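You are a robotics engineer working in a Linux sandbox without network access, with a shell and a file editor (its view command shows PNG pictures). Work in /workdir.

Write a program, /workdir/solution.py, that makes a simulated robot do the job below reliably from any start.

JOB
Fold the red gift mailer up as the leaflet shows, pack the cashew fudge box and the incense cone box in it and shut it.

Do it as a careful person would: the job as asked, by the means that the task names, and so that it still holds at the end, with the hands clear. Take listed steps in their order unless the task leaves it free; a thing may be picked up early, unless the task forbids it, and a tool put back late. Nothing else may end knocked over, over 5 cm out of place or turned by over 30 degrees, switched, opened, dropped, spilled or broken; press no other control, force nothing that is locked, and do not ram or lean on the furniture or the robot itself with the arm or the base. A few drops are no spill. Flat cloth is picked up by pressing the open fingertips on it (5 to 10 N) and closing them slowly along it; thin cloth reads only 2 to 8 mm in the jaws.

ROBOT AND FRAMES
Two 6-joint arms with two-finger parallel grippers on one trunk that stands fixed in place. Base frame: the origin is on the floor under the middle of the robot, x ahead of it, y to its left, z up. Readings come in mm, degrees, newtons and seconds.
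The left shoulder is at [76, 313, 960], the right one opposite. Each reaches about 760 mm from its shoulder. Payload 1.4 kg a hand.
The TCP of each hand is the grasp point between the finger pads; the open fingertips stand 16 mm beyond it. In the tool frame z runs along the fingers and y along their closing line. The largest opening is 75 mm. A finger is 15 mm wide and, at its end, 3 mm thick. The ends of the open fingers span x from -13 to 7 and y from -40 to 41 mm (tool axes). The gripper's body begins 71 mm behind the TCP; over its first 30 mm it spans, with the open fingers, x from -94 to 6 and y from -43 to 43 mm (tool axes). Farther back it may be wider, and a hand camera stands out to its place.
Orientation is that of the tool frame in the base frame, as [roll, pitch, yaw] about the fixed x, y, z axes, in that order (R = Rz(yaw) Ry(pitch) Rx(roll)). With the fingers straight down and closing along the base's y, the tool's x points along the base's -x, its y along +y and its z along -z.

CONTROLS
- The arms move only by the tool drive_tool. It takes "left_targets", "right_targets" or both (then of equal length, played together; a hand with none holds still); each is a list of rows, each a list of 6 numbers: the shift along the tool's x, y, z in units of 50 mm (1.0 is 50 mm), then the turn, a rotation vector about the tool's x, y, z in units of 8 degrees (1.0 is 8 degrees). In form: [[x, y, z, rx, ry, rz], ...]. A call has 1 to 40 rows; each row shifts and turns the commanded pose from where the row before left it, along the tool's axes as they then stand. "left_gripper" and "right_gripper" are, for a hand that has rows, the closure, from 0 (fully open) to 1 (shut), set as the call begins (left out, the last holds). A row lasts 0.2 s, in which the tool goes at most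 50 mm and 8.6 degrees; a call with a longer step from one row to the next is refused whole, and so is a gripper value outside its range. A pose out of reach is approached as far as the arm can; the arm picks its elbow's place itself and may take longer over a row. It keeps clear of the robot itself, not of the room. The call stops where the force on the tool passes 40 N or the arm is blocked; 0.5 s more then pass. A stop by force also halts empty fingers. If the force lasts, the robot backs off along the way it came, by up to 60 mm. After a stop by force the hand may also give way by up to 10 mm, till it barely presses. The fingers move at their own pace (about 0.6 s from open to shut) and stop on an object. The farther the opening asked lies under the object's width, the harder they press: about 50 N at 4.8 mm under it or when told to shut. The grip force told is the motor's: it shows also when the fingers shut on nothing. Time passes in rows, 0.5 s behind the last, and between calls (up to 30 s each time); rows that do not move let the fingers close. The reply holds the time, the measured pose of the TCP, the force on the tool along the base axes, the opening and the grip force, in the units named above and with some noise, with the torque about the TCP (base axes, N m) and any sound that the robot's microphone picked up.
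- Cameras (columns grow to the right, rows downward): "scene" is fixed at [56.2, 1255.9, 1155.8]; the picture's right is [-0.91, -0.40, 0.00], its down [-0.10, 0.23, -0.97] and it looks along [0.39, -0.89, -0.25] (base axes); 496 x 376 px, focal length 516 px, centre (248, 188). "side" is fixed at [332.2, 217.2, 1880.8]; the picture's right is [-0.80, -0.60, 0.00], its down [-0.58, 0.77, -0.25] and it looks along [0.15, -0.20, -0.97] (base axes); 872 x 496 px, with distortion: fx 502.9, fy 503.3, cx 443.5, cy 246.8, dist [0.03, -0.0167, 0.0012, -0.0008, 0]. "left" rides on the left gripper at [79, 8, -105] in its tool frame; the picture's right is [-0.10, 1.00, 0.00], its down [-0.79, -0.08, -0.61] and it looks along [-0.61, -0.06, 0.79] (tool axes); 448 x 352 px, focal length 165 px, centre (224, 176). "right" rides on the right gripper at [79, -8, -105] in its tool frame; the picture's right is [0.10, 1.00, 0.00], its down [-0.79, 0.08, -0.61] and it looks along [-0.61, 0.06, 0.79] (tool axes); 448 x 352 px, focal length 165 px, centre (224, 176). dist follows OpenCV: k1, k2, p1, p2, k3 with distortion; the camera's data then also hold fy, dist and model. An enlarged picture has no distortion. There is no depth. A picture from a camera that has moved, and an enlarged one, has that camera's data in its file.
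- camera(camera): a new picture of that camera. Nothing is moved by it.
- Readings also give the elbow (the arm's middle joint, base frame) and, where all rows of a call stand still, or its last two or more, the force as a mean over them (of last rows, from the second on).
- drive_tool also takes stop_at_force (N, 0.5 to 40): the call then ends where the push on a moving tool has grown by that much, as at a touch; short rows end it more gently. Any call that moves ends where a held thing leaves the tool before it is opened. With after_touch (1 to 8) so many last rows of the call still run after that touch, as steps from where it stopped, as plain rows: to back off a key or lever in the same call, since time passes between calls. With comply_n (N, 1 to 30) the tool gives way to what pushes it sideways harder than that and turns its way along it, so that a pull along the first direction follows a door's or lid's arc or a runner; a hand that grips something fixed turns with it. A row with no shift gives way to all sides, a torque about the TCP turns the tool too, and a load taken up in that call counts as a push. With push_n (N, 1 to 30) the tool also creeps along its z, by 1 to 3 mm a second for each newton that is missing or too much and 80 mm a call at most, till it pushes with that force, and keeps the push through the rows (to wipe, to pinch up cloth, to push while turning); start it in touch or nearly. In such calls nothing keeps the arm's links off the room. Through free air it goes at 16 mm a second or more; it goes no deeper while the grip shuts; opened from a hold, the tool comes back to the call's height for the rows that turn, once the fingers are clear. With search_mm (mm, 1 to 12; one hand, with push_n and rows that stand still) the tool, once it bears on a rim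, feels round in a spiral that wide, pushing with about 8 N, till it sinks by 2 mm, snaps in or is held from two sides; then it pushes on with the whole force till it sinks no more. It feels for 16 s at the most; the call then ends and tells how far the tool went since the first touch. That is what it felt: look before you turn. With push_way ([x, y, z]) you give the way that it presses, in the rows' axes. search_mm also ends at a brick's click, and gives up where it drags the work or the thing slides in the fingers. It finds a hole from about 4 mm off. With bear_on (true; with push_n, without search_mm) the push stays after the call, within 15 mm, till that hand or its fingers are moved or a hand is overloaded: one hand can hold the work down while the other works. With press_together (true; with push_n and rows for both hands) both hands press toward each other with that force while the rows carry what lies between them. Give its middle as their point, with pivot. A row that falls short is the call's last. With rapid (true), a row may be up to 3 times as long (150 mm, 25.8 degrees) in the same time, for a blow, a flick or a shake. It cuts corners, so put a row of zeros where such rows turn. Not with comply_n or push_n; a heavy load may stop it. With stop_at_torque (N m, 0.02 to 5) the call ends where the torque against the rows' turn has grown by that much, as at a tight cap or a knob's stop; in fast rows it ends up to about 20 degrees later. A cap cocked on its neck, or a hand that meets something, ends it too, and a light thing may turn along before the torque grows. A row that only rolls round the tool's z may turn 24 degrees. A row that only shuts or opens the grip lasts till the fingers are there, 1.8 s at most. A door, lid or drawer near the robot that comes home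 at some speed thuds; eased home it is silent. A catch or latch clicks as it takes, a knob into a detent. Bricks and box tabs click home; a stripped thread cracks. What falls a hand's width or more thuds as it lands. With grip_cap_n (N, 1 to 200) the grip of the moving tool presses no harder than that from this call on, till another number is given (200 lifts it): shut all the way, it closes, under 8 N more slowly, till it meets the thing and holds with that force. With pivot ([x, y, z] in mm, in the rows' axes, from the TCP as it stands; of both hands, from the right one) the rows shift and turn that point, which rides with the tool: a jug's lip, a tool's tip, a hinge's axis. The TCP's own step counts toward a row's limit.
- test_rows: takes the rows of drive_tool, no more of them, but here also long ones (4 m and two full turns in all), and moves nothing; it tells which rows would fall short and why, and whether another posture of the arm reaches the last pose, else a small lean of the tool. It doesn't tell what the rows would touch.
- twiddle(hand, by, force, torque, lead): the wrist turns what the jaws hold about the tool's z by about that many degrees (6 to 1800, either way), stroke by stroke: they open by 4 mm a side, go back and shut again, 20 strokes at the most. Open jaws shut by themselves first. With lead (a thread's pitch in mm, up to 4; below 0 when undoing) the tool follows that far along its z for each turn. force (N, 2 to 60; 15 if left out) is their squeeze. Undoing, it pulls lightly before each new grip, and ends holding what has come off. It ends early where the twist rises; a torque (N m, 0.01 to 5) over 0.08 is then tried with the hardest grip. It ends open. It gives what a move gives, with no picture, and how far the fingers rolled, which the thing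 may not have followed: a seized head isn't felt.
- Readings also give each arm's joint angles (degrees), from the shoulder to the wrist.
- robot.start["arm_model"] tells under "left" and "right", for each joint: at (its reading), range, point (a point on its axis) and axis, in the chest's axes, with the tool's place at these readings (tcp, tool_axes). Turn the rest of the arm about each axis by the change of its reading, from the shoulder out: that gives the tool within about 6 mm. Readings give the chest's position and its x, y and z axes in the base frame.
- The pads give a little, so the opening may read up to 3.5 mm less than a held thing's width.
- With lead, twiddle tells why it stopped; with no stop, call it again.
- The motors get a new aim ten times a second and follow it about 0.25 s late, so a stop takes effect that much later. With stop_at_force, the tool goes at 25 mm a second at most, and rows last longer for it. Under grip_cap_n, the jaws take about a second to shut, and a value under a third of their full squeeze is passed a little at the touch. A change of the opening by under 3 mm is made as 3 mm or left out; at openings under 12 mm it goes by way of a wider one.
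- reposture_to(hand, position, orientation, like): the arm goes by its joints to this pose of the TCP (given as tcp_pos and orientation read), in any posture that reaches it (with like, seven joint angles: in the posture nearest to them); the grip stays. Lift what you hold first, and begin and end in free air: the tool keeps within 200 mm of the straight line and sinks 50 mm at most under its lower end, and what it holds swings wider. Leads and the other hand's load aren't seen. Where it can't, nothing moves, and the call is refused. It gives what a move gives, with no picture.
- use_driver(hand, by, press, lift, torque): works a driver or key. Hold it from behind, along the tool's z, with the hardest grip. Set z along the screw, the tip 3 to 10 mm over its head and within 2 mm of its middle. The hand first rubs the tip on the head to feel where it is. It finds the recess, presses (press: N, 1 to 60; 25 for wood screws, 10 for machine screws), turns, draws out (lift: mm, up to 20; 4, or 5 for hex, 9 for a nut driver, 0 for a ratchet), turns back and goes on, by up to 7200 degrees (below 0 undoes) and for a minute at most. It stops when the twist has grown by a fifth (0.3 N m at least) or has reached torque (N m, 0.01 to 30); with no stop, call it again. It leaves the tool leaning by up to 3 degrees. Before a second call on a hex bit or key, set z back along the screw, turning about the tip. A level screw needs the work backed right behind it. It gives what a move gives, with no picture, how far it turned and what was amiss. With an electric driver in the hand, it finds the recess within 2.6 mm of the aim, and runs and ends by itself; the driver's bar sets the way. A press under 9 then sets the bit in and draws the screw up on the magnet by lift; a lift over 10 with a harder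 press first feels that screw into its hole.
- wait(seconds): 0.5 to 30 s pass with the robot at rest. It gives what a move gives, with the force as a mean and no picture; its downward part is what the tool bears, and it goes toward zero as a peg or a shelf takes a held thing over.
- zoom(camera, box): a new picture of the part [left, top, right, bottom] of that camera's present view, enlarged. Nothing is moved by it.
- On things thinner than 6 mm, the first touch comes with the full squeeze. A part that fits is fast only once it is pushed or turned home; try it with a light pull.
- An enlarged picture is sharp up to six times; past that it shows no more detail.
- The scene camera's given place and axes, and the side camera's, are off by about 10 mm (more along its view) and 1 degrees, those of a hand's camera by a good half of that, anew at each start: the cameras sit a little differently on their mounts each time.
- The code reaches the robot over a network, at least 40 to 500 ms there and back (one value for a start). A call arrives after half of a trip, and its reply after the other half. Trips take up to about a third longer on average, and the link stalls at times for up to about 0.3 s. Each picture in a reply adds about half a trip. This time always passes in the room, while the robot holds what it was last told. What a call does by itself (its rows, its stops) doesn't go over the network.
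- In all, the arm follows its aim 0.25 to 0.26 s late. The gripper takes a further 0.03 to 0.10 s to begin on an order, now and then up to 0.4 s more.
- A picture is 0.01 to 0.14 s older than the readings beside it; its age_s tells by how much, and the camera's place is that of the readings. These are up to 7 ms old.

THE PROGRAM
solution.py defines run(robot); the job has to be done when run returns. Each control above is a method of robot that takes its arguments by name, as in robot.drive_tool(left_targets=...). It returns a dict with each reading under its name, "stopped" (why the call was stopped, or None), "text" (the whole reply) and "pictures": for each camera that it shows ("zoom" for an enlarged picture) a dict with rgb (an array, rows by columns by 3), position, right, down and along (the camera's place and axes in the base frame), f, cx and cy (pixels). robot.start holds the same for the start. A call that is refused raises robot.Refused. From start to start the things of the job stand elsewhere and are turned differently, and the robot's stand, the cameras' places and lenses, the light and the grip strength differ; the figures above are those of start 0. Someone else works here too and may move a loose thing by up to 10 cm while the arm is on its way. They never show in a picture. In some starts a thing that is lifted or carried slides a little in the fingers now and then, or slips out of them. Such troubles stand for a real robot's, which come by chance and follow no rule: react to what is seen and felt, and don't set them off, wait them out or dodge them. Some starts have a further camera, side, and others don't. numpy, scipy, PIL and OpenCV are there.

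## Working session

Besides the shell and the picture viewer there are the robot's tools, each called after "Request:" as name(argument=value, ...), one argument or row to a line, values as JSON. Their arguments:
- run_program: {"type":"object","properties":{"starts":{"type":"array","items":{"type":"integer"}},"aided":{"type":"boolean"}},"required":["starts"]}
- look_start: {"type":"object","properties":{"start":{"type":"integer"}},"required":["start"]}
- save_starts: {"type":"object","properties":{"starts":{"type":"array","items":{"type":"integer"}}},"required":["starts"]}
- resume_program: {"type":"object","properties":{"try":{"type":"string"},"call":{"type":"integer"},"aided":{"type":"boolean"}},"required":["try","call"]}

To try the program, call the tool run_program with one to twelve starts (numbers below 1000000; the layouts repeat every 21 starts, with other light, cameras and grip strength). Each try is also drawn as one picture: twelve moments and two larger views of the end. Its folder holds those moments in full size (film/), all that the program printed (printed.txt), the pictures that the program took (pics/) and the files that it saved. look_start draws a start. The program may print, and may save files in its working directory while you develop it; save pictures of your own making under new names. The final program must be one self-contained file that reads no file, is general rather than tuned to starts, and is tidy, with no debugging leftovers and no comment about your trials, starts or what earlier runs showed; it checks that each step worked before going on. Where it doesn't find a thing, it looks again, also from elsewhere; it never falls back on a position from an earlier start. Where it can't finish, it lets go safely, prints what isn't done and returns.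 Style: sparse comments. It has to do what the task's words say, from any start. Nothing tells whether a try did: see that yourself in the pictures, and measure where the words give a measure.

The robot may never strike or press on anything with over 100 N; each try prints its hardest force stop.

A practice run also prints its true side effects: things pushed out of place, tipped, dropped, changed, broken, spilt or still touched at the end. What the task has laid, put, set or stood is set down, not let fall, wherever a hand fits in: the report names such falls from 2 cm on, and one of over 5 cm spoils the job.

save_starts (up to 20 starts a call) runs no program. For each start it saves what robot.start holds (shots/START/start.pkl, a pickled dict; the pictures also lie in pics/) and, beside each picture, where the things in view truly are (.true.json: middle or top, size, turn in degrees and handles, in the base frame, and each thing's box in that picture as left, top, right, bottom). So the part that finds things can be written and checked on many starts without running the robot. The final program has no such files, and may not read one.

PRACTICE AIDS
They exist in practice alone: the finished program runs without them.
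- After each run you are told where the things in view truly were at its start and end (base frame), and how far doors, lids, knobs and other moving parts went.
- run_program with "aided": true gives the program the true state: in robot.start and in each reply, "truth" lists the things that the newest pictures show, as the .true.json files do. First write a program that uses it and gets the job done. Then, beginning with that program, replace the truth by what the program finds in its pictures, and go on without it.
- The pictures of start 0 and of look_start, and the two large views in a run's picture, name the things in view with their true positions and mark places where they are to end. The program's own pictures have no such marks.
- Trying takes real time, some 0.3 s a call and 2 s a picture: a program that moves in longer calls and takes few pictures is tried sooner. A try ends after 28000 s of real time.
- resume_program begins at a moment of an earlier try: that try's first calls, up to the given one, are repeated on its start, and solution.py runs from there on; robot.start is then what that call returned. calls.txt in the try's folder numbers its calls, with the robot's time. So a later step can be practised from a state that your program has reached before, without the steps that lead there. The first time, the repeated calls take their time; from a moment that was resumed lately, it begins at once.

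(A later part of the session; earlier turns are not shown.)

```bash
cd /workdir && cat src/c_space.py src/e_gauge.py src/e_table.py
```

```text
# -------------------------------------------------------------- free space

def panel_dots(outline, cell=5):
    (x0, y0, _), (x1, y1, _) = outline.min(0), outline.max(0)
    inside = [(x, y, 0) for x in np.arange(x0, x1, cell) for y in np.arange(y0, y1, cell)
              if cv2.pointPolygonTest(np.float32(outline[:, :2]), (x, y), False) > 0]
    rim = [np.linspace(a, b, int(norm(b - a) / cell) + 2)[1:] for a, b in zip(outline, np.roll(outline, -1, 0))]
    return np.concatenate([inside] + rim)


PANEL_DOTS = {name: panel_dots(panel[3]) for name, panel in PANELS.items()}
BEAM = vec([(-80, -405, 700), (157, 405, 895)])


def hand_balls(opening):
    """Balls (x, y, z, radius) that cover a hand, in the tool's frame."""
    fingers = [(13, -8, 3, 3.5), (4, -17, 4.5, 5), (-7, -26, 6, 6), (-19, -41, 10, 7.5), (-33, -64, 16, 10),
               (-51, -96, 22, 13)]
    balls = [(x, s * (opening + thick) / 2, z, r) for z, back, thick, r in fingers for s in (-1, 1)
             for x in np.linspace(back + r, 8 - r, int((7 - back) / r / 1.5) + 1)]
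    balls += [(x, y, -71, 14) for x in np.linspace(-83, -5, 5) for y in (-31, 0, 31)]
    balls += [(x, 0, -117, 13) for x in (0, 18, 36, 54)] + [(-44, 0, z, 33) for z in (-110, -140, -170)]
    return vec(balls + [(85, 0, -115, 27), (-80, 0, -93, 17)])


def arm_balls(arm, q):
    """Centres and radii of balls that cover an arm, for one posture or many."""
    T, P, X = arm.chain(q + arm.slack(q, 0, arm.error))
    P, X = np.moveaxis(P, -2, 0), np.moveaxis(X, -2, 0)
    hand = np.r_[hand_balls(arm.width if len(arm.load) else arm.opening), arm.load]
    swivel = arm.side * X[4]
    rods = [(P[4] + 45 * swivel, P[4] + 72 * swivel, 38, 2), (P[4] + 45 * swivel, P[3], 28, 3),
            (P[3] - 14 * X[3], P[3] + 14 * X[3], 39, 2), (P[2], (P[1] + P[2]) / 2, 45, 4),
            (P[3], P[2] + 60 * np.cross(unit(P[3] - P[2]), X[2]), 34, 8)]
    links = np.concatenate([np.linspace(a, b, n, axis=-2) for a, b, _, n in rods], -2)
    centres = np.concatenate([hand[:, :3] @ np.swapaxes(T[..., :3, :3], -1, -2) + T[..., None, :3, 3], links], -2)
    return carry(arm.footing(arm.error), centres), np.r_[hand[:, 3], [r for _, _, r, n in rods for _ in range(n)]]


class Space:
    """How far an arm stays from the trunk, the table, given dots and the other arm in given postures."""

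    CELL = 8
    FAR = 675
    RNG = np.random.default_rng(0)

    def __init__(self, arm, table, dots, other=None, postures=()):
        self.arm, self.table = arm, table
        self.corner = vec(-40, -640, table - 16)
        cells = np.float32(self.corner) + self.CELL * np.moveaxis(np.indices((100, 180, 70), np.float32), 0, -1)
        free = np.ones(cells.shape[:3], bool)
        free[self.index(np.r_[dots, [self.corner]], free)] = False
        for q in postures:
            for centre, radius in zip(*arm_balls(other, q)):
                near = tuple(slice(max(i - 7, 0), i + 8) for i in self.index(centre, free))
                free[near] &= norm(cells[near] - centre) > radius + 14
        self.field = distance_transform_edt(free, self.CELL)

    def index(self, P, grid):
        cell = np.clip(np.rint((P - self.corner) / self.CELL), 0, vec(grid.shape) - 1)
        return tuple(np.moveaxis(cell.astype(int), -1, 0))

    def distance(self, P):
        trunk = norm(P - np.clip(P, *BEAM)) - 8
        return np.minimum(self.field[self.index(P, self.field)], np.minimum(trunk, self.FAR - P[..., 0]))

    def clearance(self, q):
        P, radius = arm_balls(self.arm, q)
        return (np.minimum(self.distance(P), P[..., 2] - self.table - 22) - radius).min(-1)

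    def route(self, start, end, margin=24):
        """A short way through the joints' space, low where the hand is laden, as a list of stops."""
        size, parts = vec(8, 7, 6, 4, 3, 1.5), sind(np.linspace(4, 86, 19)[:, None]) ** 2
        ends = self.clearance(vec(start, end)) - 4
        best, via = np.inf, np.linspace(start, end, 4)[1:3]
        for spread in (0, 50, 120, 200, 120, 60, 200, 100, 40, 25):
            jump = self.RNG.normal(size=(80, 1, 6)) + 0.6 * self.RNG.normal(size=(80, 2, 6))
            vias = np.clip(via + spread * jump[:80 if spread else 1] / size, LOWEST + 2, HIGHEST - 2)
            stops = np.concatenate([0 * vias[:, :1] + start, vias, 0 * vias[:, :1] + end], 1)
            q = (stops[:, :-1, None] + parts * np.diff(stops, axis=1)[:, :, None]).reshape(len(stops), -1, 6)
            need = np.minimum(ends[0] + 0.1 * norm((q - start) * size), ends[1] + 0.1 * norm((q - end) * size))
            lack = np.maximum(np.minimum(need, margin) - self.clearance(q), 0)
            cost = norm(np.diff(stops, axis=1) * size).sum(1) + 60 * lack.max(1) + 10 * lack.sum(1)
            if len(self.arm.load):
                cost += 4 * self.arm.chain(q)[0][..., 2, 3].max(1)
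            k = cost.argmin()
            if cost[k] < best:
                best, via, worst = cost[k], vias[k], lack[k].max()
            if worst == 0 and spread < 100:
                break
        if worst > 0.7 * margin:
            raise Failed(f"no free way for the {self.arm.name} arm")
        return [*via, end]


def crowding(arm, T, card, table, others):
    """How much room the arm lacks with its working point at the poses T; only the fingertips may touch."""
    q = arm.angles(T @ shift(-arm.point))
    P, radius = arm_balls(arm, q)
    wish = radius + np.interp(radius, (3.5, 5, 6, 10, 14), (-9, -1, 2.5, 8, 13))
    lacks = [wish + CARD / 2 - card.query(P, distance_upper_bound=62)[0], 1.3 * (wish + table - P[..., 2] + 4 * (radius > 7)),
             0.7 * (radius + 24 - norm(P - np.clip(P, *BEAM))),
             1.3 * (vec(10, 10, 20, 12, 10, 10) - room_in_joints(q))]
    lacks += [0.6 * (radius + size + 30 - tree.query(P, distance_upper_bound=125)[0]) for size, tree in others]
    return sum(np.maximum(lack.max(-1), 0) ** 2 for lack in lacks)


def ease(arm, poses, mailers, other, postures):
    """Turn the hand away from the wished poses, smoothly and as little as gives it room."""
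    rng = np.random.default_rng(0)
    cards = [cKDTree(mailer.dots()) for mailer in mailers]
    P, radius = arm_balls(other, vec(postures))
    others = [(size, cKDTree(P[:, (radius > low) & (radius <= high)].reshape(-1, 3)))
              for low, size, high in ((0, 7, 10), (10, 14, 20), (20, 31, 33), (33, 38, 99))]
    wished = vec(poses)[:, None]
    turns = np.zeros((len(poses), 3))
    for spread in (9, 4, 2):
        tries = turns[:, None] + unit(rng.normal(size=(160, 3))) * np.linspace(0, 1, 160)[:, None] ** 0.45 * spread
        choices = wished @ pose(rot(tries.reshape(-1, 3)).reshape(len(poses), -1, 3, 3))
        total, before = np.zeros(1), []
        for i, card in enumerate(cards):
            steps = total + (norm(tries[i, :, None] - tries[i - 1]) / 6) ** 2 * (i > 0)
            before.append(steps.argmin(1))
            total = (steps.min(1) + (norm(tries[i]) / 10) ** 2
                     + crowding(arm, choices[i], card, mailers[i].place[2, 3], others))
        picks = [total.argmin()]
        for links in before[:0:-1]:
            picks.insert(0, links[picks[0]])
        turns = tries[range(len(picks)), picks]
    return choices[range(len(picks)), picks]


# ------------------------------------------------------------- calibration

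PARK = vec(0, -25, 110, 72, 90, 0)
USUAL_TABLE = vec(480, 0, 740)  # where the search begins; the height is measured too


def take_view(body, arm, margin=4):
    view = View(body.robot.camera(camera=arm.name)["pictures"][arm.name])
    view.T, view.doubt = arm.eye(), 1.2 + norm(arm.force) / 5
    other = body.other(arm)
    view.hide([carry(arm.tool(), part) for part in hand_parts(arm.width)[:-2]]
              + arm_parts(arm, arm.q, arm.width)[-6:] + arm_parts(other, other.q, other.width), margin)
    return view


class FixedCamera:
    def __init__(self, body, name):
        self.body, self.name = body, name
        self.lens = View(body.robot.start["pictures"][name])
        self.error = np.eye(4)

    def view(self, points):
        """An enlarged view that holds the points."""
        size = vec(self.lens.hidden.shape[::-1])
        xy = np.clip(self.lens.project(points, self.error @ self.lens.T), 0, size)
        half = size / 2 * np.clip(((np.ptp(xy, axis=0) + 40) / size).max(), 0.2, 1)
        middle = np.clip((xy.min(0) + xy.max(0)) / 2, half, size - half)
        box = np.r_[middle - half, middle + half].astype(int).tolist()
        view = View(self.body.robot.zoom(camera=self.name, box=box)["pictures"]["zoom"])
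        view.T = self.error @ view.T
        view.hide([part for arm in self.body.arms.values() for part in arm_parts(arm, arm.q, arm.width)]
                  + [block(*BEAM.T[:2], (830, 895))], 5)
        return view

    def align(self, blank):
        view = self.view(blank.dots())
        given = view.T
        if locate_camera(view, blank, (60, 45, 32, 22, 14, 8, 5, 4)) is None:
            return False
        self.error = view.T @ inv(given) @ self.error
        return True


def viewpoints(arm, mailer, lens, count):
    """Postures, as unlike as may be, from which the hand's camera sees the blank."""
    table = mailer.place[2, 3]
    hull = np.r_[block((-96, 7), (-60, 60), (-82, 16)), block([102], (-20, 20), (-133, -96))]

    def safe(q):
        T = arm.chain(q)[0]
        P = hull @ np.swapaxes(T[..., :3, :3], -1, -2) + T[..., None, :3, 3]
        x, y, z = np.moveaxis(P, -1, 0)
        return ((z > table + 70) & (x < 590) & (arm.side * y > -120) & ((x > 190) | (z > arm.root[2] + 40))).all(-1)

    q = np.random.default_rng(1).uniform((-45, 0, 32, 0, 40, -105), (70, 85, 140, 80, 140, 105), (20000, 6))
    q = q[safe(q) & (arm.chain(q)[0][:, 2, 3] < table + 190)]
    rim = carry(mailer.place, RIM[::12])
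    eyes = arm.chain(q)[0] @ arm.mount
    worth = vec([lens.sees(lens.project(rim, T)).mean() - norm(rim - T[:3, 3]).mean() / 1500 for T in eyes])
    q = q[np.argsort(-worth)[:len(q) // 3]]
    tour = [arm.goal]
    for _ in range(count):
        novelty = norm((q[:, None] - tour) / (30, 30, 40, 25, 25, 70)).min(1)
        tour += [next((stop for stop in q[np.argsort(-novelty)] if safe(np.linspace(tour[-1], stop, 12)[1:]).all()),
                      tour[-1])]
    return tour[1:]


class Gauge:
    """Learns the true geometry of the arms from what their cameras see of the blank."""

    def __init__(self, body):
        self.body = body
        self.places = []
        self.sights = {arm: [] for arm in body.arms.values()}
        self.tips = {}
        self.views = []

    def note(self, arm, view, mailer):
        H = locate_camera(view, mailer)
        if H is not None:
            doubt = 6 * np.linalg.inv(H) + np.diag(vec(.5, .5, .5, .15, .15, .15) ** 2)
            self.sights[arm].append((arm.q, arm.way[0], len(self.places) - 1, inv(mailer.place) @ view.T,
                                     np.linalg.cholesky(np.linalg.inv(doubt)).T))
        self.views.append((arm, arm.q, view))
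        return H is not None

    def misfit(self, arm, error, places):
        out = [(error - ERROR_MEAN) / ERROR_SPREAD]
        if self.sights[arm]:
            q, way, which, seen, weight = (np.array(column) for column in zip(*self.sights[arm]))
            D = inv(places[which] @ seen) @ arm.model(q, way, error) @ arm.mount @ nudge(error[24:])
            out.append((weight @ np.c_[D[:, :3, 3], rotvec(D[:, :3, :3])][..., None]).ravel())
        if arm in self.tips:
            lens, pixels = self.tips[arm]
            out.append((lens.project(APEX, arm.mount @ nudge(error[24:])) - pixels).ravel() / 0.25)
        return np.concatenate(out)

    def solve(self):
        """Fit both arms and the places where the blank has lain; gives its present place."""
        arms, n = list(self.sights), len(ERROR_MEAN)

        def places(x):
            return np.array([flat_pose(*p) for p in x[2 * n:].reshape(-1, 4)])

        def misfit(x):
            return np.concatenate([self.misfit(arm, x[i * n:i * n + n], places(x)) for i, arm in enumerate(arms)])

        x = np.concatenate([arm.error for arm in arms] + [(*T[:2, 3], yaw_of(T), T[2, 3]) for T in self.places])
        x = least_squares(misfit, x, loss="soft_l1", f_scale=3, x_scale="jac", max_nfev=10, ftol=1e-3).x
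        for i, arm in enumerate(arms):
            arm.error = x[i * n:i * n + n]
        self.places = list(places(x))
        return self.places[-1]

    def tour(self, arm, mailer, lens, count):
        for q in viewpoints(arm, mailer, lens, count):
            self.body.swing(arm, q)
            if self.note(arm, take_view(self.body, arm, 12), mailer) and len(self.sights[arm]) in (2, 4):
                mailer.place = self.solve()
        self.body.swing(arm, np.r_[arm.goal[0], PARK[1:]], PARK)
        if len(self.sights[arm]) < 0.6 * count:
            raise Failed(f"the {arm.name} camera hardly sees the blank")
        self.solve()
        tips = find_fingertips([view for owner, _, view in self.views if owner is arm], arm.mount @ nudge(arm.error[24:]))
        if tips is not None:
            self.tips[arm] = lens, tips
        mailer.place = self.solve()

    def calibrate(self, count):
        """Find the flat blank and measure both arms on it; gives the blank and all views taken."""
        body = self.body
        for arm in sorted(self.sights, key=lambda arm: arm.side * arm.at()[1]):
            arm.error = ERROR_MEAN.copy()
            body.reposture(arm, PARK)
            arm.goal, arm.way = arm.q, np.clip((PARK - arm.q) / arm.friction(PARK), -1, 1)
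        lenses = {arm: take_view(body, arm, 12) for arm in self.sights}
        fixed = [View(picture) for name, picture in body.robot.start["pictures"].items() if name not in HANDS]
        guesses = [Mailer(rough_place([view], Mailer(shift(USUAL_TABLE)), (220, 450, 180), 30000))
                   for view in (*fixed[::-1], *lenses.values())]
        mailer = max(guesses, key=lambda guess: sum(
            locate_camera(copy.copy(view), guess) is not None for view in lenses.values()))
        self.places.append(mailer.place)
        for arm in self.sights:
            self.note(arm, lenses[arm], mailer)
        mailer.place = self.solve()
        for arm in self.sights:
            self.tour(arm, mailer, lenses[arm], count)
        for arm, q, view in self.views:
            view.T = arm.eye(q)
        return mailer, [view for _, _, view in self.views]


# --------------------------------------------------------------- the table

GOODS = {"cashew fudge box": vec(115, 52, 18), "incense cone box": vec(100, 40, 17)}
FIRST = next(iter(GOODS))
CORNERS = block((-.5, .5), (-.5, .5), (0, 1))


def likeness(view, name, reddened):
    """Positive on a box's own colour and its print, negative on wood, brass and red card, nothing on glare."""
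    r, g, b = np.moveaxis(view.rgb / (view.rgb.sum(-1, keepdims=True) + 30), -1, 0)
    green = (g > np.where(reddened, 0.62 * r, r + 0.02)) & (g > 1.08 * b + 0.02)
    purple = (b > g + 0.08) & (r > g + 0.02)
    own, other = (green, purple) if "fudge" in name else (purple, green)
    own = cv2.morphologyEx(np.uint8(own & (view.hidden == 0)), cv2.MORPH_CLOSE, np.ones((3, 3), np.uint8))
    for outline in cv2.findContours(own, cv2.RETR_EXTERNAL, cv2.CHAIN_APPROX_SIMPLE)[0]:
        cv2.fillConvexPoly(own, cv2.convexHull(outline), 1)
    return np.float32(np.where(own, 1, -0.6 * (other | (r > b + 0.1) | (b > r + 0.1))) * (view.hidden == 0))


def box_fit(view, evidence, corners):
    """How much more the inside of a box's outline looks like it than the outside."""
    hull = cv2.convexHull(np.float32(view.project(corners)))[:, 0]
    side = np.roll(hull, -1, 0) - hull
    length = norm(side)
    s = np.linspace(0, length.sum(), 48, endpoint=False)
    k = np.searchsorted(length.cumsum(), s, "right")
    x = hull[k] + unit(side[k]) * (s - length.cumsum()[k] + length[k])[:, None]
    across = unit(side[k])[:, None, ::-1] * (1, -1) * (vec(1, 2, 4, 7) * max(length.sum() / 330, 0.4))[:, None]
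    step = sample(evidence, x[:, None] - across) - sample(evidence, x[:, None] + across)
    return step.mean(1)[view.sees(x)].sum() / (view.sees(x).sum() + 8) / 1.6


def find_box(view, name, mailer, inside=False):
    """The place of a box's underside, in the mailer or outside it, or None."""
    def within(P):
        return (np.abs(carry(inv(mailer.place), P)[..., :2]) < ((75, 52) if inside else (115, 75))).all(-1)

    table, poses, reddened = mailer.place[2, 3], mailer.poses(), 0 * view.hidden
    if inside:
        view.paint(reddened, carry(mailer.place, block((-95, 95), (-60, 60), (3, 38))), convex=True)
    for panel, (_, _, _, outline) in PANELS.items():
        corners = carry(poses[panel], outline)
        if corners[:, 2].max() > table + 30:
            view.paint(view.hidden, np.maximum(corners, (-np.inf, -np.inf, table + 23)))
    evidence, size = likeness(view, name, reddened), GOODS[name]
    grid = table_grid(table + 18, 4)[20:320, 40:190]
    plan = np.maximum(sample(evidence, view.project(grid)), -0.3)
    allowed = within(grid) == inside
    yaws, rough = np.arange(0, 180, 12), []
    for yaw in yaws:
        shape = np.zeros((41, 41), np.float32)
        for margin, weight in ((30, -0.25), (0, 1)):
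            cv2.fillPoly(shape, [np.int32(8 * cv2.boxPoints(((20, 20), (size[:2] + margin) / 4, float(yaw))))], weight, shift=3)
        rough.append(cv2.filter2D(plan, -1, shape))
    best, fits = np.max(rough, 0), []
    while allowed.any() and len(fits) < 3:
        k = np.unravel_index(np.where(allowed, best, -np.inf).argmax(), best.shape)
        fits.append(climb(lambda x: box_fit(view, evidence, carry(flat_pose(*x, table + 3), CORNERS * size)),
                          vec(*grid[k][:2], yaws[np.argmax(rough, 0)[k]]), (6, 3, 1.5, 0.7)))
        allowed &= norm(grid - grid[k]) > 150
    fits = [(score, *x) for x, score in fits if within(vec(*x[:2], table)) == inside and score > (0.22 if inside else 0.37)]
    return flat_pose(*max(fits)[1:], table + 3) if fits else None


def spot_box(views, name, mailer):
    places = (find_box(view, name, mailer) for view in views)
    return next((place for place in places if place is not None), None)


class Table:
    """Where the table's near edge runs and what stands on it."""

    CELL = 5

    def __init__(self, views, blank):
        self.z = blank.place[2, 3]
        grid = table_grid(self.z, self.CELL)
        x, y = grid[..., 0], grid[..., 1]
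        under = np.zeros(x.shape, np.uint8)
        under[self.index(blank.dots())] = 1
        under = cv2.dilate(under, np.ones((5, 5), np.uint8)) > 0
        looks, wood, cold = np.zeros((3,) + x.shape)
        for view in views:
            xy = view.project(grid)
            rgb, seen = sample(view.rgb, xy), view.sees(xy) & ~under
            warmth = rgb @ (1, 0, -1) / (rgb.sum(-1) + 10)
            middle = seen & (np.abs(x - 510) < 170) & (np.abs(y - 100) < 500)
            if middle.sum() > 500:
                looks += seen
                wood += seen & (warmth > 0.5 * np.median(warmth[middle])) & (redness(rgb) < 0.12)
                cold += seen & (warmth < -0.08)
        band = np.abs(y[:, 0] - 200) < 350
        gain = (looks - 2 * wood)[band, :420 // self.CELL].sum(0).cumsum()
        self.edge = max(240, self.CELL * (gain.argmax() + 0.5))
        taken = ((wood <= 0.25 * looks) & (x > Space.FAR) & ~under) | ((cold > 0.7 * looks) & (x > self.edge + 40))
        self.taken = cv2.morphologyEx(np.uint8(taken), cv2.MORPH_OPEN, np.ones((3, 3), np.uint8))
        self.field = distance_transform_edt(1 - self.taken, self.CELL)

    def index(self, P):
        cell = np.rint((np.clip(P[..., :2], (0, -700), (995, 895)) + (0, 700)) / self.CELL).astype(int)
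        return cell[..., 1], cell[..., 0]

    def mark_tray(self, a, b):
        """The tray lies round the two boxes at a and b."""
        tray = ((a + b)[:2] / 2 + (0, 700)) / self.CELL, vec(200, 170) / self.CELL, atand(*(b - a)[1::-1])
        taken = cv2.fillPoly(self.taken.copy(), [np.int32(8 * cv2.boxPoints(tray))], 1, shift=3)
        self.field = distance_transform_edt(1 - taken, self.CELL)

    def room(self, P):
        return self.field[self.index(P)].min(-1)

    def lack(self, mailer, margin=18, steps=0):
        """How far the mailer, shifted by steps, comes too near to other things or to the edge."""
        rim = on_panels(mailer.poses(), RIM_PANEL, RIM)
        feet = carry(mailer.place, block((-75, 75), (-61.5, 61.5), [0])) + steps
        return (np.maximum(margin - self.room(rim[rim[:, 2] < self.z + 32] + steps), 0)
                + np.maximum(self.edge + 10 - feet[..., 0].min(-1), 0))

    def spot(self, mailer, wish, margin=18):
        """The free place nearest to the wished one."""
        place = flat_pose(*wish, self.z)
        steps = block(range(-30, 90, 3), range(-60, 120, 3), [0])
        lack = self.lack(Mailer(place, mailer.folds), margin, steps[:, None])
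        return shift(steps[(norm(steps) + 8 * lack).argmin()]) @ place


# Where open fingertips may press to slide the flat blank: place, bearing, least way (mm) per degree of turn.
PADS = [(-135, 0, 0, 2), (135, 0, 0, 2), (-204, 0, 0, 1.8), (204, 0, 0, 1.8),
        (0, -88, 90, 4.3), (0, 93, 90, 4.3), (0, 272, 90, 3.2)]


def plan_slide(arm, table, mailer, goal):
    """The first leg of a way for the flat blank: the places it passes and where the hand presses on it."""
    def places(x):
        return pose(about(2, x[..., 2]), x * (1, 1, 0) + table.z * EZ)

    def spread(T, P):
        return vec(P) @ np.swapaxes(T[..., :3, :3], -1, -2) + T[..., None, :3, 3]

    def room(T):
        rim = spread(T, RIM[::7])
        return np.min([table.room(rim), rim[..., 0].min(-1) - 100,
                       spread(T, [(0, 65, 0)])[..., 0, 0] - table.edge - 50], 0)

    start, spots = mailer.place, vec(PADS[:4] if mailer.folds["F"] > 5 else PADS)
    end = vec(*goal[:2, 3], yaw_of(goal))
    begin = vec(*start[:2, 3], end[2] + wrap(yaw_of(start) - end[2]))
    turns = sorted((begin[2], end[2]))
    nodes = np.random.default_rng(0).uniform((330, 110, turns[0] - 5), (540, 400, turns[1] + 5), (600, 3))
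    nodes = np.r_[[begin, end], nodes[room(places(nodes)) > 22][:36]]
    legs = places(np.linspace(nodes[:, None] + 0 * nodes, nodes, 11, axis=2))
    free = room(legs)
    tight = np.maximum(np.minimum(22, np.minimum(free[..., :1] + np.arange(-4, 40, 4), free[..., -1:] - 4)) - free, 0)
    pads = vec([pose(lean(0, 0, edge + half), (u, v, CARD)) for u, v, edge, _ in spots for half in (0, 180)])
    hands = legs[:, :, None, ::2] @ pads[:, None]
    steps = norm(np.diff(hands[..., :3, 3], axis=-2))
    hands = np.concatenate([hands, shift(0, 0, 50) @ hands[..., ::5, :, :]], -3)
    need = np.abs(nodes[:, None, 2] - nodes[:, 2])[..., None] / 5 * np.repeat(spots[:, 3], 2)
    fit = ((room_in_joints(arm.angles(hands @ shift(-TIP))).min(-1) > 10) & (hands[..., 0, 3] > table.edge + 45)
           & (spread(hands, block((-96, 102), (-30, 30), [0]))[..., 0].min(-1) > BEAM[1, 0] + 25)).all(-1)
    costs = np.where(fit, 200 + steps.sum(-1) + 150 * (need / (steps.min(-1) + 0.5)) ** 3, np.inf)
    total, before = dijkstra((costs.min(-1) + 6 * tight.max(-1) ** 2).T, indices=1, return_predecessors=True)
    if total[0] > 3500:
        raise Failed("no free way for the blank")
    return legs[0, before[0]], pads[costs[0, before[0]].argmin()]
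```

```bash
cd /workdir && cat src/f_job.py; sed -n 1,250p src/g_steps.py
```

```text
# -------------------------------------------------- work on the mailer, in its frame

def at(p, R, force=(0, 0, 0)):
    return pose(R, p), vec(force)


class Flap:
    """A fingertip's poses and forces in polar coordinates about a crease."""

    def __init__(self, arm, folds, name, along):
        parent, hinge, axis, _ = PANELS[name]
        self.arm = arm
        self.frame = panel_poses(folds)[parent] @ pose(facing(EZ, axis), hinge + along * np.abs(axis))
        self.axes = self.frame[:3, :3]

    def polar(self, angle, radius, R, inward=0, across=0, up=0):
        _, out, round_ = (self.axes @ about(0, angle)).T
        return at(self.frame[:3, 3] + radius * out + up * EZ, R, across * round_ - inward * out)

    def arc(self, angle, radius, hand, inward=0, across=0, up=0):
        """hand: tilt toward the crease, dip of one corner of the fingertip, turn."""
        tilt, dip, turn = (*hand, 0, 0)[:3]
        R = about(2, -turn * self.arm.side) @ lean(0, -tilt, 90 + 90 * self.arm.side) @ about(1, dip)
        return self.polar(angle, radius, self.axes @ R, inward, across, up)


class Bench:
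    """Looking at the mailer, reaching it and holding it."""

    def __init__(self, robot):
        self.body = Body(robot)
        self.left, self.right = self.body.left, self.body.right
        self.mailer = self.table = self.holder = None
        self.cameras, self.laid = [], {}

    def views(self):
        return ([take_view(self.body, arm) for arm in self.body.arms.values()]
                + [camera.view(self.mailer.dots()) for camera in self.cameras])

    def overviews(self):
        return [camera.view(block((220, 850), (-480, 600), [self.table.z])) for camera in self.cameras]

    def look(self, *unsure):
        """Find the mailer anew, and the angles of the folds named."""
        mailer, share = fit_mailer(self.views(), self.mailer, unsure)
        if share < 0.5:
            raise Failed("the mailer does not look as expected")
        self.mailer = mailer

    def world(self, stop):
        T, force = stop if isinstance(stop, tuple) else (stop, np.zeros(3))
        return self.mailer.place @ T, self.mailer.place[:3, :3] @ force

    def where(self, arm, q=None):
        return inv(self.mailer.place) @ arm.tool(q) @ shift(arm.point)

    def read(self, flap):
        _, y, z = carry(inv(flap.frame), self.where(flap.arm)[:3, 3])
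        return atand(z, y), np.hypot(y, z)

    def move(self, arm, *way, **pace):
        self.body.move(arm, *map(self.world, way), **pace)

    def follow(self, arm, *way, **pace):
        self.body.follow(arm, *map(self.world, way), **pace)

    def go(self, arm, q):
        if np.abs(q - arm.goal).max() > 0.5 or abs(arm.width - arm.opening) > 5:
            if arm.adrift:
                self.body.anchor(arm)
            other = self.body.other(arm)
            stops = [arm.goal, *Space(arm, self.table.z, self.mailer.dots(), other, [other.goal]).route(arm.goal, q)]
            self.body.swing(arm, *stops[1:])
            if norm(arm.push()) > 12:
                self.body.swing(arm, *stops[-2::-1])
                raise Failed(f"the {arm.name} arm has met something on its way")

    def park(self, arm, turn=0):
        arm.opening = 75
        self.go(arm, PARK + (turn, 0, 0, 0, 0, 0))

    def travel(self, arm, stop):
        """Bring the arm's working point to a pose through free air."""
        self.go(arm, arm.reach([self.world(stop)[0]])[0])

    def approach(self, *stops):
        """Travel to the mailer, and after it if it has been moved meanwhile."""
        for _ in range(3):
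            before = self.mailer.place
            for arm, stop in stops:
                self.travel(arm, stop)
            self.look()
            if apart(before, self.mailer.place) < 14:
                return
            if apart(before, self.mailer.place) > 50:
                break
        raise Failed("the mailer has been moved")

    def press_on(self, arm, spot, R, force):
        self.move(arm, at((*spot, 12), R), at((*spot, 4), R, (0, 0, -5)), at((*spot, 4), R, force))

    def lift_off(self, arm, *way, up=90):
        T = self.where(arm)
        self.move(arm, (T, arm.force * (0, 0, 0.7)), T, *(way or [shift(0, 0, up) @ T]))

    def pinch(self, arm, T, opening, back):
        arm.opening, arm.point = opening, TIP
        self.approach((arm, T @ shift(0, 0, -back)))
        self.move(arm, T, step=8)
        self.body.grip(arm, 0, 4, grip_cap_n=200)
        if not 1 < arm.width < 6:
            raise Failed("the card is not in the jaws")

    def let_go(self, arm, opening=40, back=55):
        self.body.grip(arm, opening)
        self.move(arm, self.where(arm, arm.goal) @ shift(0, 0, -back))

    def clamp(self, arm, bear=15):
        """Hold the mailer down by its front wall."""
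        if self.holder is not arm:
            self.unclamp()
            self.park(self.body.other(arm))
            self.pinch(arm, CLAMPS[arm.name], 40, 50)
            self.holder = arm
        if abs(arm.force[2] + bear) > 1:
            self.move(arm, (self.where(arm, arm.goal), -bear * EZ))

    def unclamp(self):
        if self.holder:
            self.clamp(self.holder, 0)
            arm, self.holder = self.holder, None
            self.let_go(arm)

    def tow(self, arm, wish, margin=18, within=20):
        """Slide the mailer by its front wall to a free place near the wished one."""
        goal = self.table.spot(self.mailer, wish, margin)
        for _ in range(2):
            if apart(self.mailer.place, goal) < within:
                return
            self.clamp(arm, 0)
            self.park(self.body.other(arm))
            start, hold = self.mailer.place, self.where(arm, arm.goal)
            ways = [[pose(blend(start, goal, f)[:3, :3], blend(start, goal, f + lead * f * (1 - f))[:3, 3])
                     for f in np.linspace(0, 1, 9)] for lead in (0, 1.2, -1.2)]
            way = min(ways, key=lambda way: sum(self.table.lack(Mailer(T, self.mailer.folds)) for T in way))
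            self.body.move(arm, *(way @ hold), step=10, turn=5)
            self.mailer.place = goal
            self.look()
            if norm((self.where(arm) - hold)[:3, 3]) > 12 or arm.width < 1:
                self.unclamp()

    def back_off(self):
        """Let go of everything and take both hands away."""
        arms = sorted(self.body.arms.values(), key=lambda arm: (arm is self.holder, norm(arm.force)))
        busy = [arm for arm in arms if norm((arm.goal - PARK)[1:]) > 8]
        for arm in busy + [arm for arm in arms if arm not in busy]:
            with contextlib.suppress(Failed):
                if arm in busy:
                    T = self.where(arm)
                    self.move(arm, T)
                    arm.load = arm.load[:0]
                    if arm.width > arm.opening + 0.8:
                        self.body.grip(arm, max(arm.width + 7, 24))
                    self.move(arm, T @ shift(0, 0, -30))
                    self.move(arm, shift(0, 0, 20) @ T @ shift(0, 0, -60))
            with contextlib.suppress(Failed):
                self.park(arm)
        self.holder = None


CLAMPS = {"left": pose(lean(15, 0, 180), (-55, -61.5, 40)), "right": pose(lean(-28, 0, 0), (45, -61.5, 40))}


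# --------------------------------------------------------------- the steps

ATTEMPTS = 5
LID_GIVE = 3.5  # mm per newton

# Where the arms reach the mailer best for each kind of work: x, y and turn.
FOR_WALLS, FOR_EARS, FOR_ROLLING = (433, 188, -4), (377, 250, -94), (400, 202, -92)
FOR_PACKING = (390, 140, -122), (382, 165, -120), (372, 190, -116)
FOR_SHUTTING = (435, 200, -10)
FOR_WINGS = {"L": (415, 195, -80), "R": (415, 200, -92)}

# The hand's lean at each angle of a flap that it folds.
LEANS = {
    "earFL": [(-62, 10, 25, 15), (-20, 12, 30, 12), (20, 20, 27, 3), (70, 30, 10, 0), (110, 30, -3, -10),
              (160, 27, -13, -30)],
    "earBL": [(-62, 36, 4, -85), (20, 40, 5, -70), (70, 38, 16, -60), (110, 34, 26, -43), (160, 28, 39, -28)],
    "earFR": [(-62, -14, 20, 0), (-20, -17, 26, 0), (20, -35, 30, 0), (70, -48, 15, -25), (110, -48, 3, -45),
              (160, -46, -8, -55)],
    "earBR": [(-62, -50, -10, -90), (-20, -45, -13, -90), (20, -41, 0, -105), (70, -40, 10, -120),
              (110, -35, 25, -135), (148, -31, 40, -138)],
    "wingL": [(-30, 20, -8, -75), (0, 25, -10, -75), (40, 28, -5, -60), (80, 28, 5, -45), (120, 25, 18, -30),
              (145, 25, 28, -15), (170, 25, 35, -15)],
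    "wingR": [(-30, -40, -10, -150), (0, -45, -15, -150), (40, -35, -5, -150), (80, -28, 5, -150),
              (120, -25, 20, -140), (145, -25, 30, -135), (170, -30, 40, -145)]}


def lean_at(name, angle):
    angles, *columns = vec(LEANS[name]).T
    return lean(*[np.interp(angle, angles, column) for column in columns])


class Job(Bench):
    """The steps of the leaflet; attempt counts the repeats of each."""

    def hand_of(self, name):
        return self.left if name[-1] == "L" else self.right

    def survey(self, attempt):
        self.mailer, views = Gauge(self.body).calibrate(10 + 3 * attempt)
        self.table, self.cameras = Table(views, self.mailer), []
        before, share = fit_mailer(views[:2], self.mailer, [])
        self.look()
        if share < 0.5 or apart(before.place, self.mailer.place) > 7:
            raise Failed("the blank has been moved")
        cameras = [FixedCamera(self.body, name) for name in self.body.robot.start["pictures"] if name not in HANDS]
        self.cameras = [camera for camera in cameras if camera.align(self.mailer)]
        wide = self.overviews()
        self.table = Table(views + 3 * wide, self.mailer)
        boxes = [spot_box(views[1::-1] + wide + views[:1:-1], name, self.mailer) for name in GOODS]
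        if all(place is not None for place in boxes):
            self.table.mark_tray(*[place[:3, 3] for place in boxes])

    def slide_blank(self, attempt, within=20):
        arm, goal = self.left, self.table.spot(self.mailer, FOR_WALLS)
        for _ in range(7):
            if apart(self.mailer.place, goal) < within + 6 * attempt:
                return
            leg, pad = plan_slide(arm, self.table, self.mailer, goal)
            arm.opening, arm.point = 75, TIP
            self.approach((arm, shift(0, 0, 65) @ pad))
            if apart(self.mailer.place, leg[0]) > 12:
                continue
            self.move(arm, shift(0, 0, 8) @ pad, (pad, -20 * EZ))
            way = leg @ pad
            ahead = unit(np.gradient(way[:, :3, 3], axis=0))
            self.body.move(arm, *zip(way, 7.5 * ahead - 20 * EZ), step=4)
            T = arm.tool() @ shift(TIP) @ inv(pad)
            self.mailer.place = flat_pose(*T[:2, 3], yaw_of(T), self.table.z)
            self.lift_off(arm, up=65)
            self.look()
        raise Failed("the blank does not come to its place")

    def ready(self, flap, length):
        flap.arm.opening, flap.arm.point = 75, vec(-5, 37.5 * flap.arm.side, 16)
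        return flap.arm, flap.arc(0, length + 8, (5,), up=60)

    def scoop(self, flap, length):
        """Raise a flat flap's edge by friction and tilt one fingertip in under it."""
        arm, upright = flap.arm, (4.5, 0, 6)
        for push in (5, 5.8, 6.6):
            self.move(arm, self.ready(flap, length)[1], flap.arc(0, length + 7, upright, up=6))
            self.move(arm, *[flap.arc(0, length + gap, upright, force, 3 - push, -1.5)
                             for gap, force in ((7, 0), (1, 3), (-1, push))], step=3)
            edge, lift = self.read(flap)[1], (push, 0.7, 12.5)
            if edge > length - 14:
                self.move(arm, flap.arc(0, edge, upright, push), *[flap.arc(0, edge, hand, *lift) for hand in (
                    upright, (3, -25, 8), (15, -25, 0))], step=3, turn=3)
                if self.read(flap)[1] > edge - 12:
                    break
            self.move(arm, shift(0, 0, 25) @ self.where(arm))
        else:
            raise Failed("the fingertip slips over the edge")
        for hand in ((30, -24, -6), (46, -20, -10), (52, -20, -8), (58, -18, -8)):
            self.move(arm, flap.arc(0, edge, hand, *lift), turn=3)
            if hand[0] > 40 and self.read(flap)[1] < edge - 4:
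                return

    def crease_front(self, attempt):
        arm, other, R = self.right, self.left, lean(0, -30, 180)
        flap = Flap(arm, {}, "F", -70)
        self.slide_blank(attempt, 40)
        other.opening, other.point = 0, TIP
        self.approach((other, at((-60, 80, 70), R)), self.ready(flap, 63))
        self.press_on(other, (-60, 80), R, (0, -3, -20))
        self.scoop(flap, 63)
        self.move(arm, flap.arc(0, 57, (54, -20, -8), 2, 0.7, 14), flap.arc(0, 48, (56, -15, -5), 1.5, 0.7, 12),
                  flap.arc(0, 47, (54, -12, -4), up=6), step=4, turn=3)
        self.lift_off(other, at((-60, 80, 38), R), at((-60, 5, 40), R))
        self.press_on(other, (-60, 5), R, (0, -3, -22))
        self.move(arm, flap.arc(15, 49, (50, -12, -4), 1, 5), step=4, turn=3)
        for force in (6, 8, 10, 12):
            self.move(arm, flap.arc(28, 52, (50, -8, -3), 1, force), step=4, turn=3)
            if self.read(flap)[0] > 26:
                break
        self.move(arm, flap.arc(43, 50, (50, -6), 0, 4.5), flap.arc(10, 55, (48,)), flap.arc(10, 75, (48,)),
                  flap.arc(40, 110, (40,)), step=6)
        self.lift_off(other)

    def crease_back(self, attempt):
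        arm, other, R = self.left, self.right, lean(5, 38, 180)
        flap = Flap(arm, {}, "B", -40)
        self.slide_blank(attempt, 45)
        other.opening, other.point = 0, TIP
        self.approach(self.ready(flap, 239.3), (other, at((-40, -22, 70), R)))
        self.press_on(other, (-40, -22), R, (0, 3, -22))
        self.scoop(flap, 239.3)
        self.move(arm, flap.arc(8, 236, (50, -20, -8), 2, 1.5), flap.arc(20, 230, (52, -25, -3), 1.5, 2),
                  flap.arc(35, 222, (50, -25), 1, 2), flap.arc(50, 220, (45, -25), 0, 1),
                  flap.arc(68, 220, (45, -25), 0, 1), step=8, turn=3)
        self.move(arm, *[flap.arc(a, 220, (48, -25)) for a in (55, 40, 20)], flap.arc(20, 260, (38, -25)))
        self.lift_off(other, up=60)

    def crank(self, flap, angles, radius, hand, force):
        """Push a wall round, harder where it trails."""
        for angle in angles:
            for _ in range(3):
                self.move(flap.arm, flap.arc(angle, radius, hand(angle), 0, force), step=7)
                lag = angle - self.read(flap)[0]
                force = np.clip(force + 0.15 * np.radians(lag) * radius, 0, 11)
                if lag < 15:
                    break

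    def overfold(self, flap, radius, hand, top, slant):
        """Press a wall far past upright, so that it springs back to upright."""
        force, angle, way = 10, 138, flap.axes @ (0, -sind(slant), -cosd(slant))
        while angle < top - 1 and force < 32:
            force = min(force + np.clip((top - angle) / 2, 2, 6), 32)
            self.move(flap.arm, (flap.arc(min(angle + 6, top), radius, hand)[0], force * way), rest=1)
            angle, reached = self.read(flap)
            if not radius - 20 < reached < radius + 15:
                break
        self.move(flap.arm, (flap.arc(145, radius, hand)[0], 7 * way))

    def raise_back(self, attempt):
        arm, other, R, hand = self.left, self.right, lean(0, 52, 180), (50, -33)
        flap, start = Flap(arm, {}, "B", -40), self.mailer.folds["B"]
        if start < 60:
            self.slide_blank(attempt, 50)
            angles = np.linspace(max(start - 12, 7), 92, 8)
            way = [flap.arc(angles[0], 265, hand)] + [flap.arc(a, 215, hand, 0, max(a - 20, 0) / 60) for a in angles]
        else:
            way = [flap.arc(min(start, 90) - 18, 140, hand)]
        arm.opening, other.opening, arm.point, other.point = 0, 0, TIP, TIP
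        self.approach((arm, way[0]), (other, at((-40, -40, 55), R)))
        self.press_on(other, (-40, -40), R, (0, 3, -20))
        self.move(arm, *way, flap.arc(90, 140, hand, 1, 2), flap.arc(88, 56, hand, 2, 4))
        self.crank(flap, (100, 115, 130), 53, lambda a: (95 - a / 2, a / 4 - 42), 4.5)
        self.move(arm, (flap.arc(135, 53, (28, -9))[0], vec(0, -3.3, -9)))
        self.lift_off(other, at((-40, -75, 38), R), at((-40, -150, 70), lean(0, 58, 180)),
                      at((20, -235, 80), lean(0, 40, 180)))
        self.mailer.folds["B"] = 145
        self.go(other, PARK)
        self.overfold(flap, 53, (20, -5), 162 + 4 * attempt, 18)
        self.move(arm, *[flap.arc(a, 55, (90 - a / 2, -15), (a - 85) / 25, (a - 85) / 16) for a in (130, 115, 100, 85)],
                  flap.arc(62, 65, (50, -20)), step=6)
        self.move(arm, self.where(arm, arm.goal) @ shift(0, 0, -60))

    def raise_front(self, attempt):
        arm, other, R = self.right, self.left, lean(11, 5, 180)
        flap, start = Flap(arm, {}, "F", -25), min(self.mailer.folds["F"], 85)
        low = max(8, start - 17)
        arm.opening, other.opening, arm.point, other.point = 0, 0, TIP, TIP
        self.approach((arm, flap.arc(max(40, low), 110, (45,))), (other, at((-62, -20, 70), R)))
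        self.press_on(other, (-62, 12), R, (0, -2, -20))
        self.move(arm, flap.arc(low + 4, 80, (48,)), (flap.arc(0, 80, (48,))[0], -3 * EZ), step=7)
        floor = self.where(arm)[2, 3] - 1.5
        self.move(arm, *[flap.arc(low + a, r, (48,), up=floor) for a, r in ((0, 80), (-1, 72), (1, 58))])
        self.move(arm, flap.arc(low + 2, 50, (51, -4), up=floor))
        self.crank(flap, np.arange(136, low + 10, -18)[::-1], 48, lambda a: (52, -4), 4.5 if start < 50 else 2)
        self.move(arm, (flap.arc(141, 50, (50, -4))[0], vec(0, 4, -11)))
        self.lift_off(other, at((-70, 8, 45), R), at((-85, -4, 80), R), at((-145, -12, 130), lean(5, 2, 180)))
        self.overfold(flap, 48, (34, -4), 162 + 4 * attempt, 13)
        self.move(arm, *[flap.arc(a, 50, (40, -4), (a - 85) / 25, (a - 85) / 14) for a in (130, 115, 100, 85)],
                  flap.arc(60, 55, (40,)), step=6)
        self.move(arm, flap.arc(60, 110, (30,)))

    def eased(self, arm, name, angles, way):
        other, start = self.body.other(arm), self.mailer.folds[name]
        poses = ease(arm, [self.world(stop)[0] for stop in way],
                     [self.mailer.bent(**{name: max(a + 8, start)}) for a in angles], other, [other.goal])
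        return [(T, force) for T, (_, force) in zip(inv(self.mailer.place) @ poses, way)]

    def fold_ear(self, attempt, name):
        arm = self.hand_of(name)
        self.tow(self.left, FOR_EARS)
        self.clamp(self.body.other(arm))
        folds, top = self.mailer.folds, LEANS[name][-1][0] + 4 * attempt
        start = min(folds[name], 90)

        def stop(a, radius, height):
            flap = Flap(arm, folds, name, WALLS[name[-2]] * (61.5 + height))
            return flap.polar(a, radius, lean_at(name, a), across=np.clip((a - start) / 50, 0, 1))

        angles = np.r_[start - 28, np.linspace(start - 12, top, int(top - start) // 20 + 2)]
        arm.opening, arm.point = 0, TIP
        way = self.eased(arm, name, angles, [stop(angles[0], np.interp(start, (0, 40), (66, 47)), 34)] + [
            stop(a, np.interp(a, (-40, 20, 100), (48, 43, 38)), np.interp(a, (20, 65, top), (13, 21, 10))) for a in angles[1:]])
        self.travel(arm, way[0])
        self.follow(arm, *way[1:])
        back = [shift(0, 0, max(way[-1][0][2, 3] - T[2, 3], -5) * (a > 85)) @ T
                for a, (T, _) in zip(angles, way) if a > 45][::-1]
        self.move(arm, *back, shift(0, 0, 60) @ back[-1] @ shift(0, 0, -20))

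    def crease_side(self, attempt, side):
        """One hand tips the mailer, so that a finger of the other gets under its side and can raise it."""
        arm, name, s = self.hand_of(side), "outer" + side, SIDES[side]
        other, flap, hand = self.body.other(arm), Flap(arm, {}, name, -13), (50, -20)
        self.tow(self.left, FOR_ROLLING if side == "L" else FOR_EARS)
        self.clamp(other, 0)
        arm.opening, arm.point = 60, vec(-5, 30 * arm.side, 16)
        self.approach((arm, flap.arc(0, 155, hand, up=50)))
        hold = self.where(other, other.goal)
        self.move(other, pose(about(1, -s * (9 + attempt)), (-103 * s, 0, 5)) @ shift(103 * s, 0, 0) @ hold, step=5, turn=2)
        self.move(arm, flap.arc(0, 150, hand, up=18 + attempt), flap.arc(0, 112, hand, up=18 + attempt), step=8)
        self.move(other, (hold, vec(1.5 * s, 0, -15)))
        self.move(arm, flap.arc(20, 114, (52, -25), 1.5, 2), flap.arc(35, 114, (50, -25), 1, 2),
                  *[flap.arc(a, 112, (tilt, -25), 0, 1.5) for a, tilt in ((50, 45), (70, 32), (88, 25))], step=8, turn=3)
        self.move(arm, flap.arc(70, 112, (30, -25)), flap.arc(50, 112, (45, -25)), flap.arc(33, 114, (52, -25)),
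                  flap.arc(33, 152, (50, -25)), step=10)

    def prop_back(self, arm, name):
        """Push the lid forward by a wing till the back wall is upright."""
        def stop(wall, angle, radius, **push):
            return Flap(arm, self.mailer.folds | {"B": wall}, name, 170).polar(angle, radius, lean_at(name, -30), **push)

        start, arm.opening, arm.point = self.mailer.folds["B"], 0, TIP
        self.travel(arm, stop(start, -25, 72, up=25))
        self.move(arm, stop(start, -25, 38), *[stop(85, -8, 32), stop(97, -8, 32, across=3)] * 2, stop(82, -25, 38),
```

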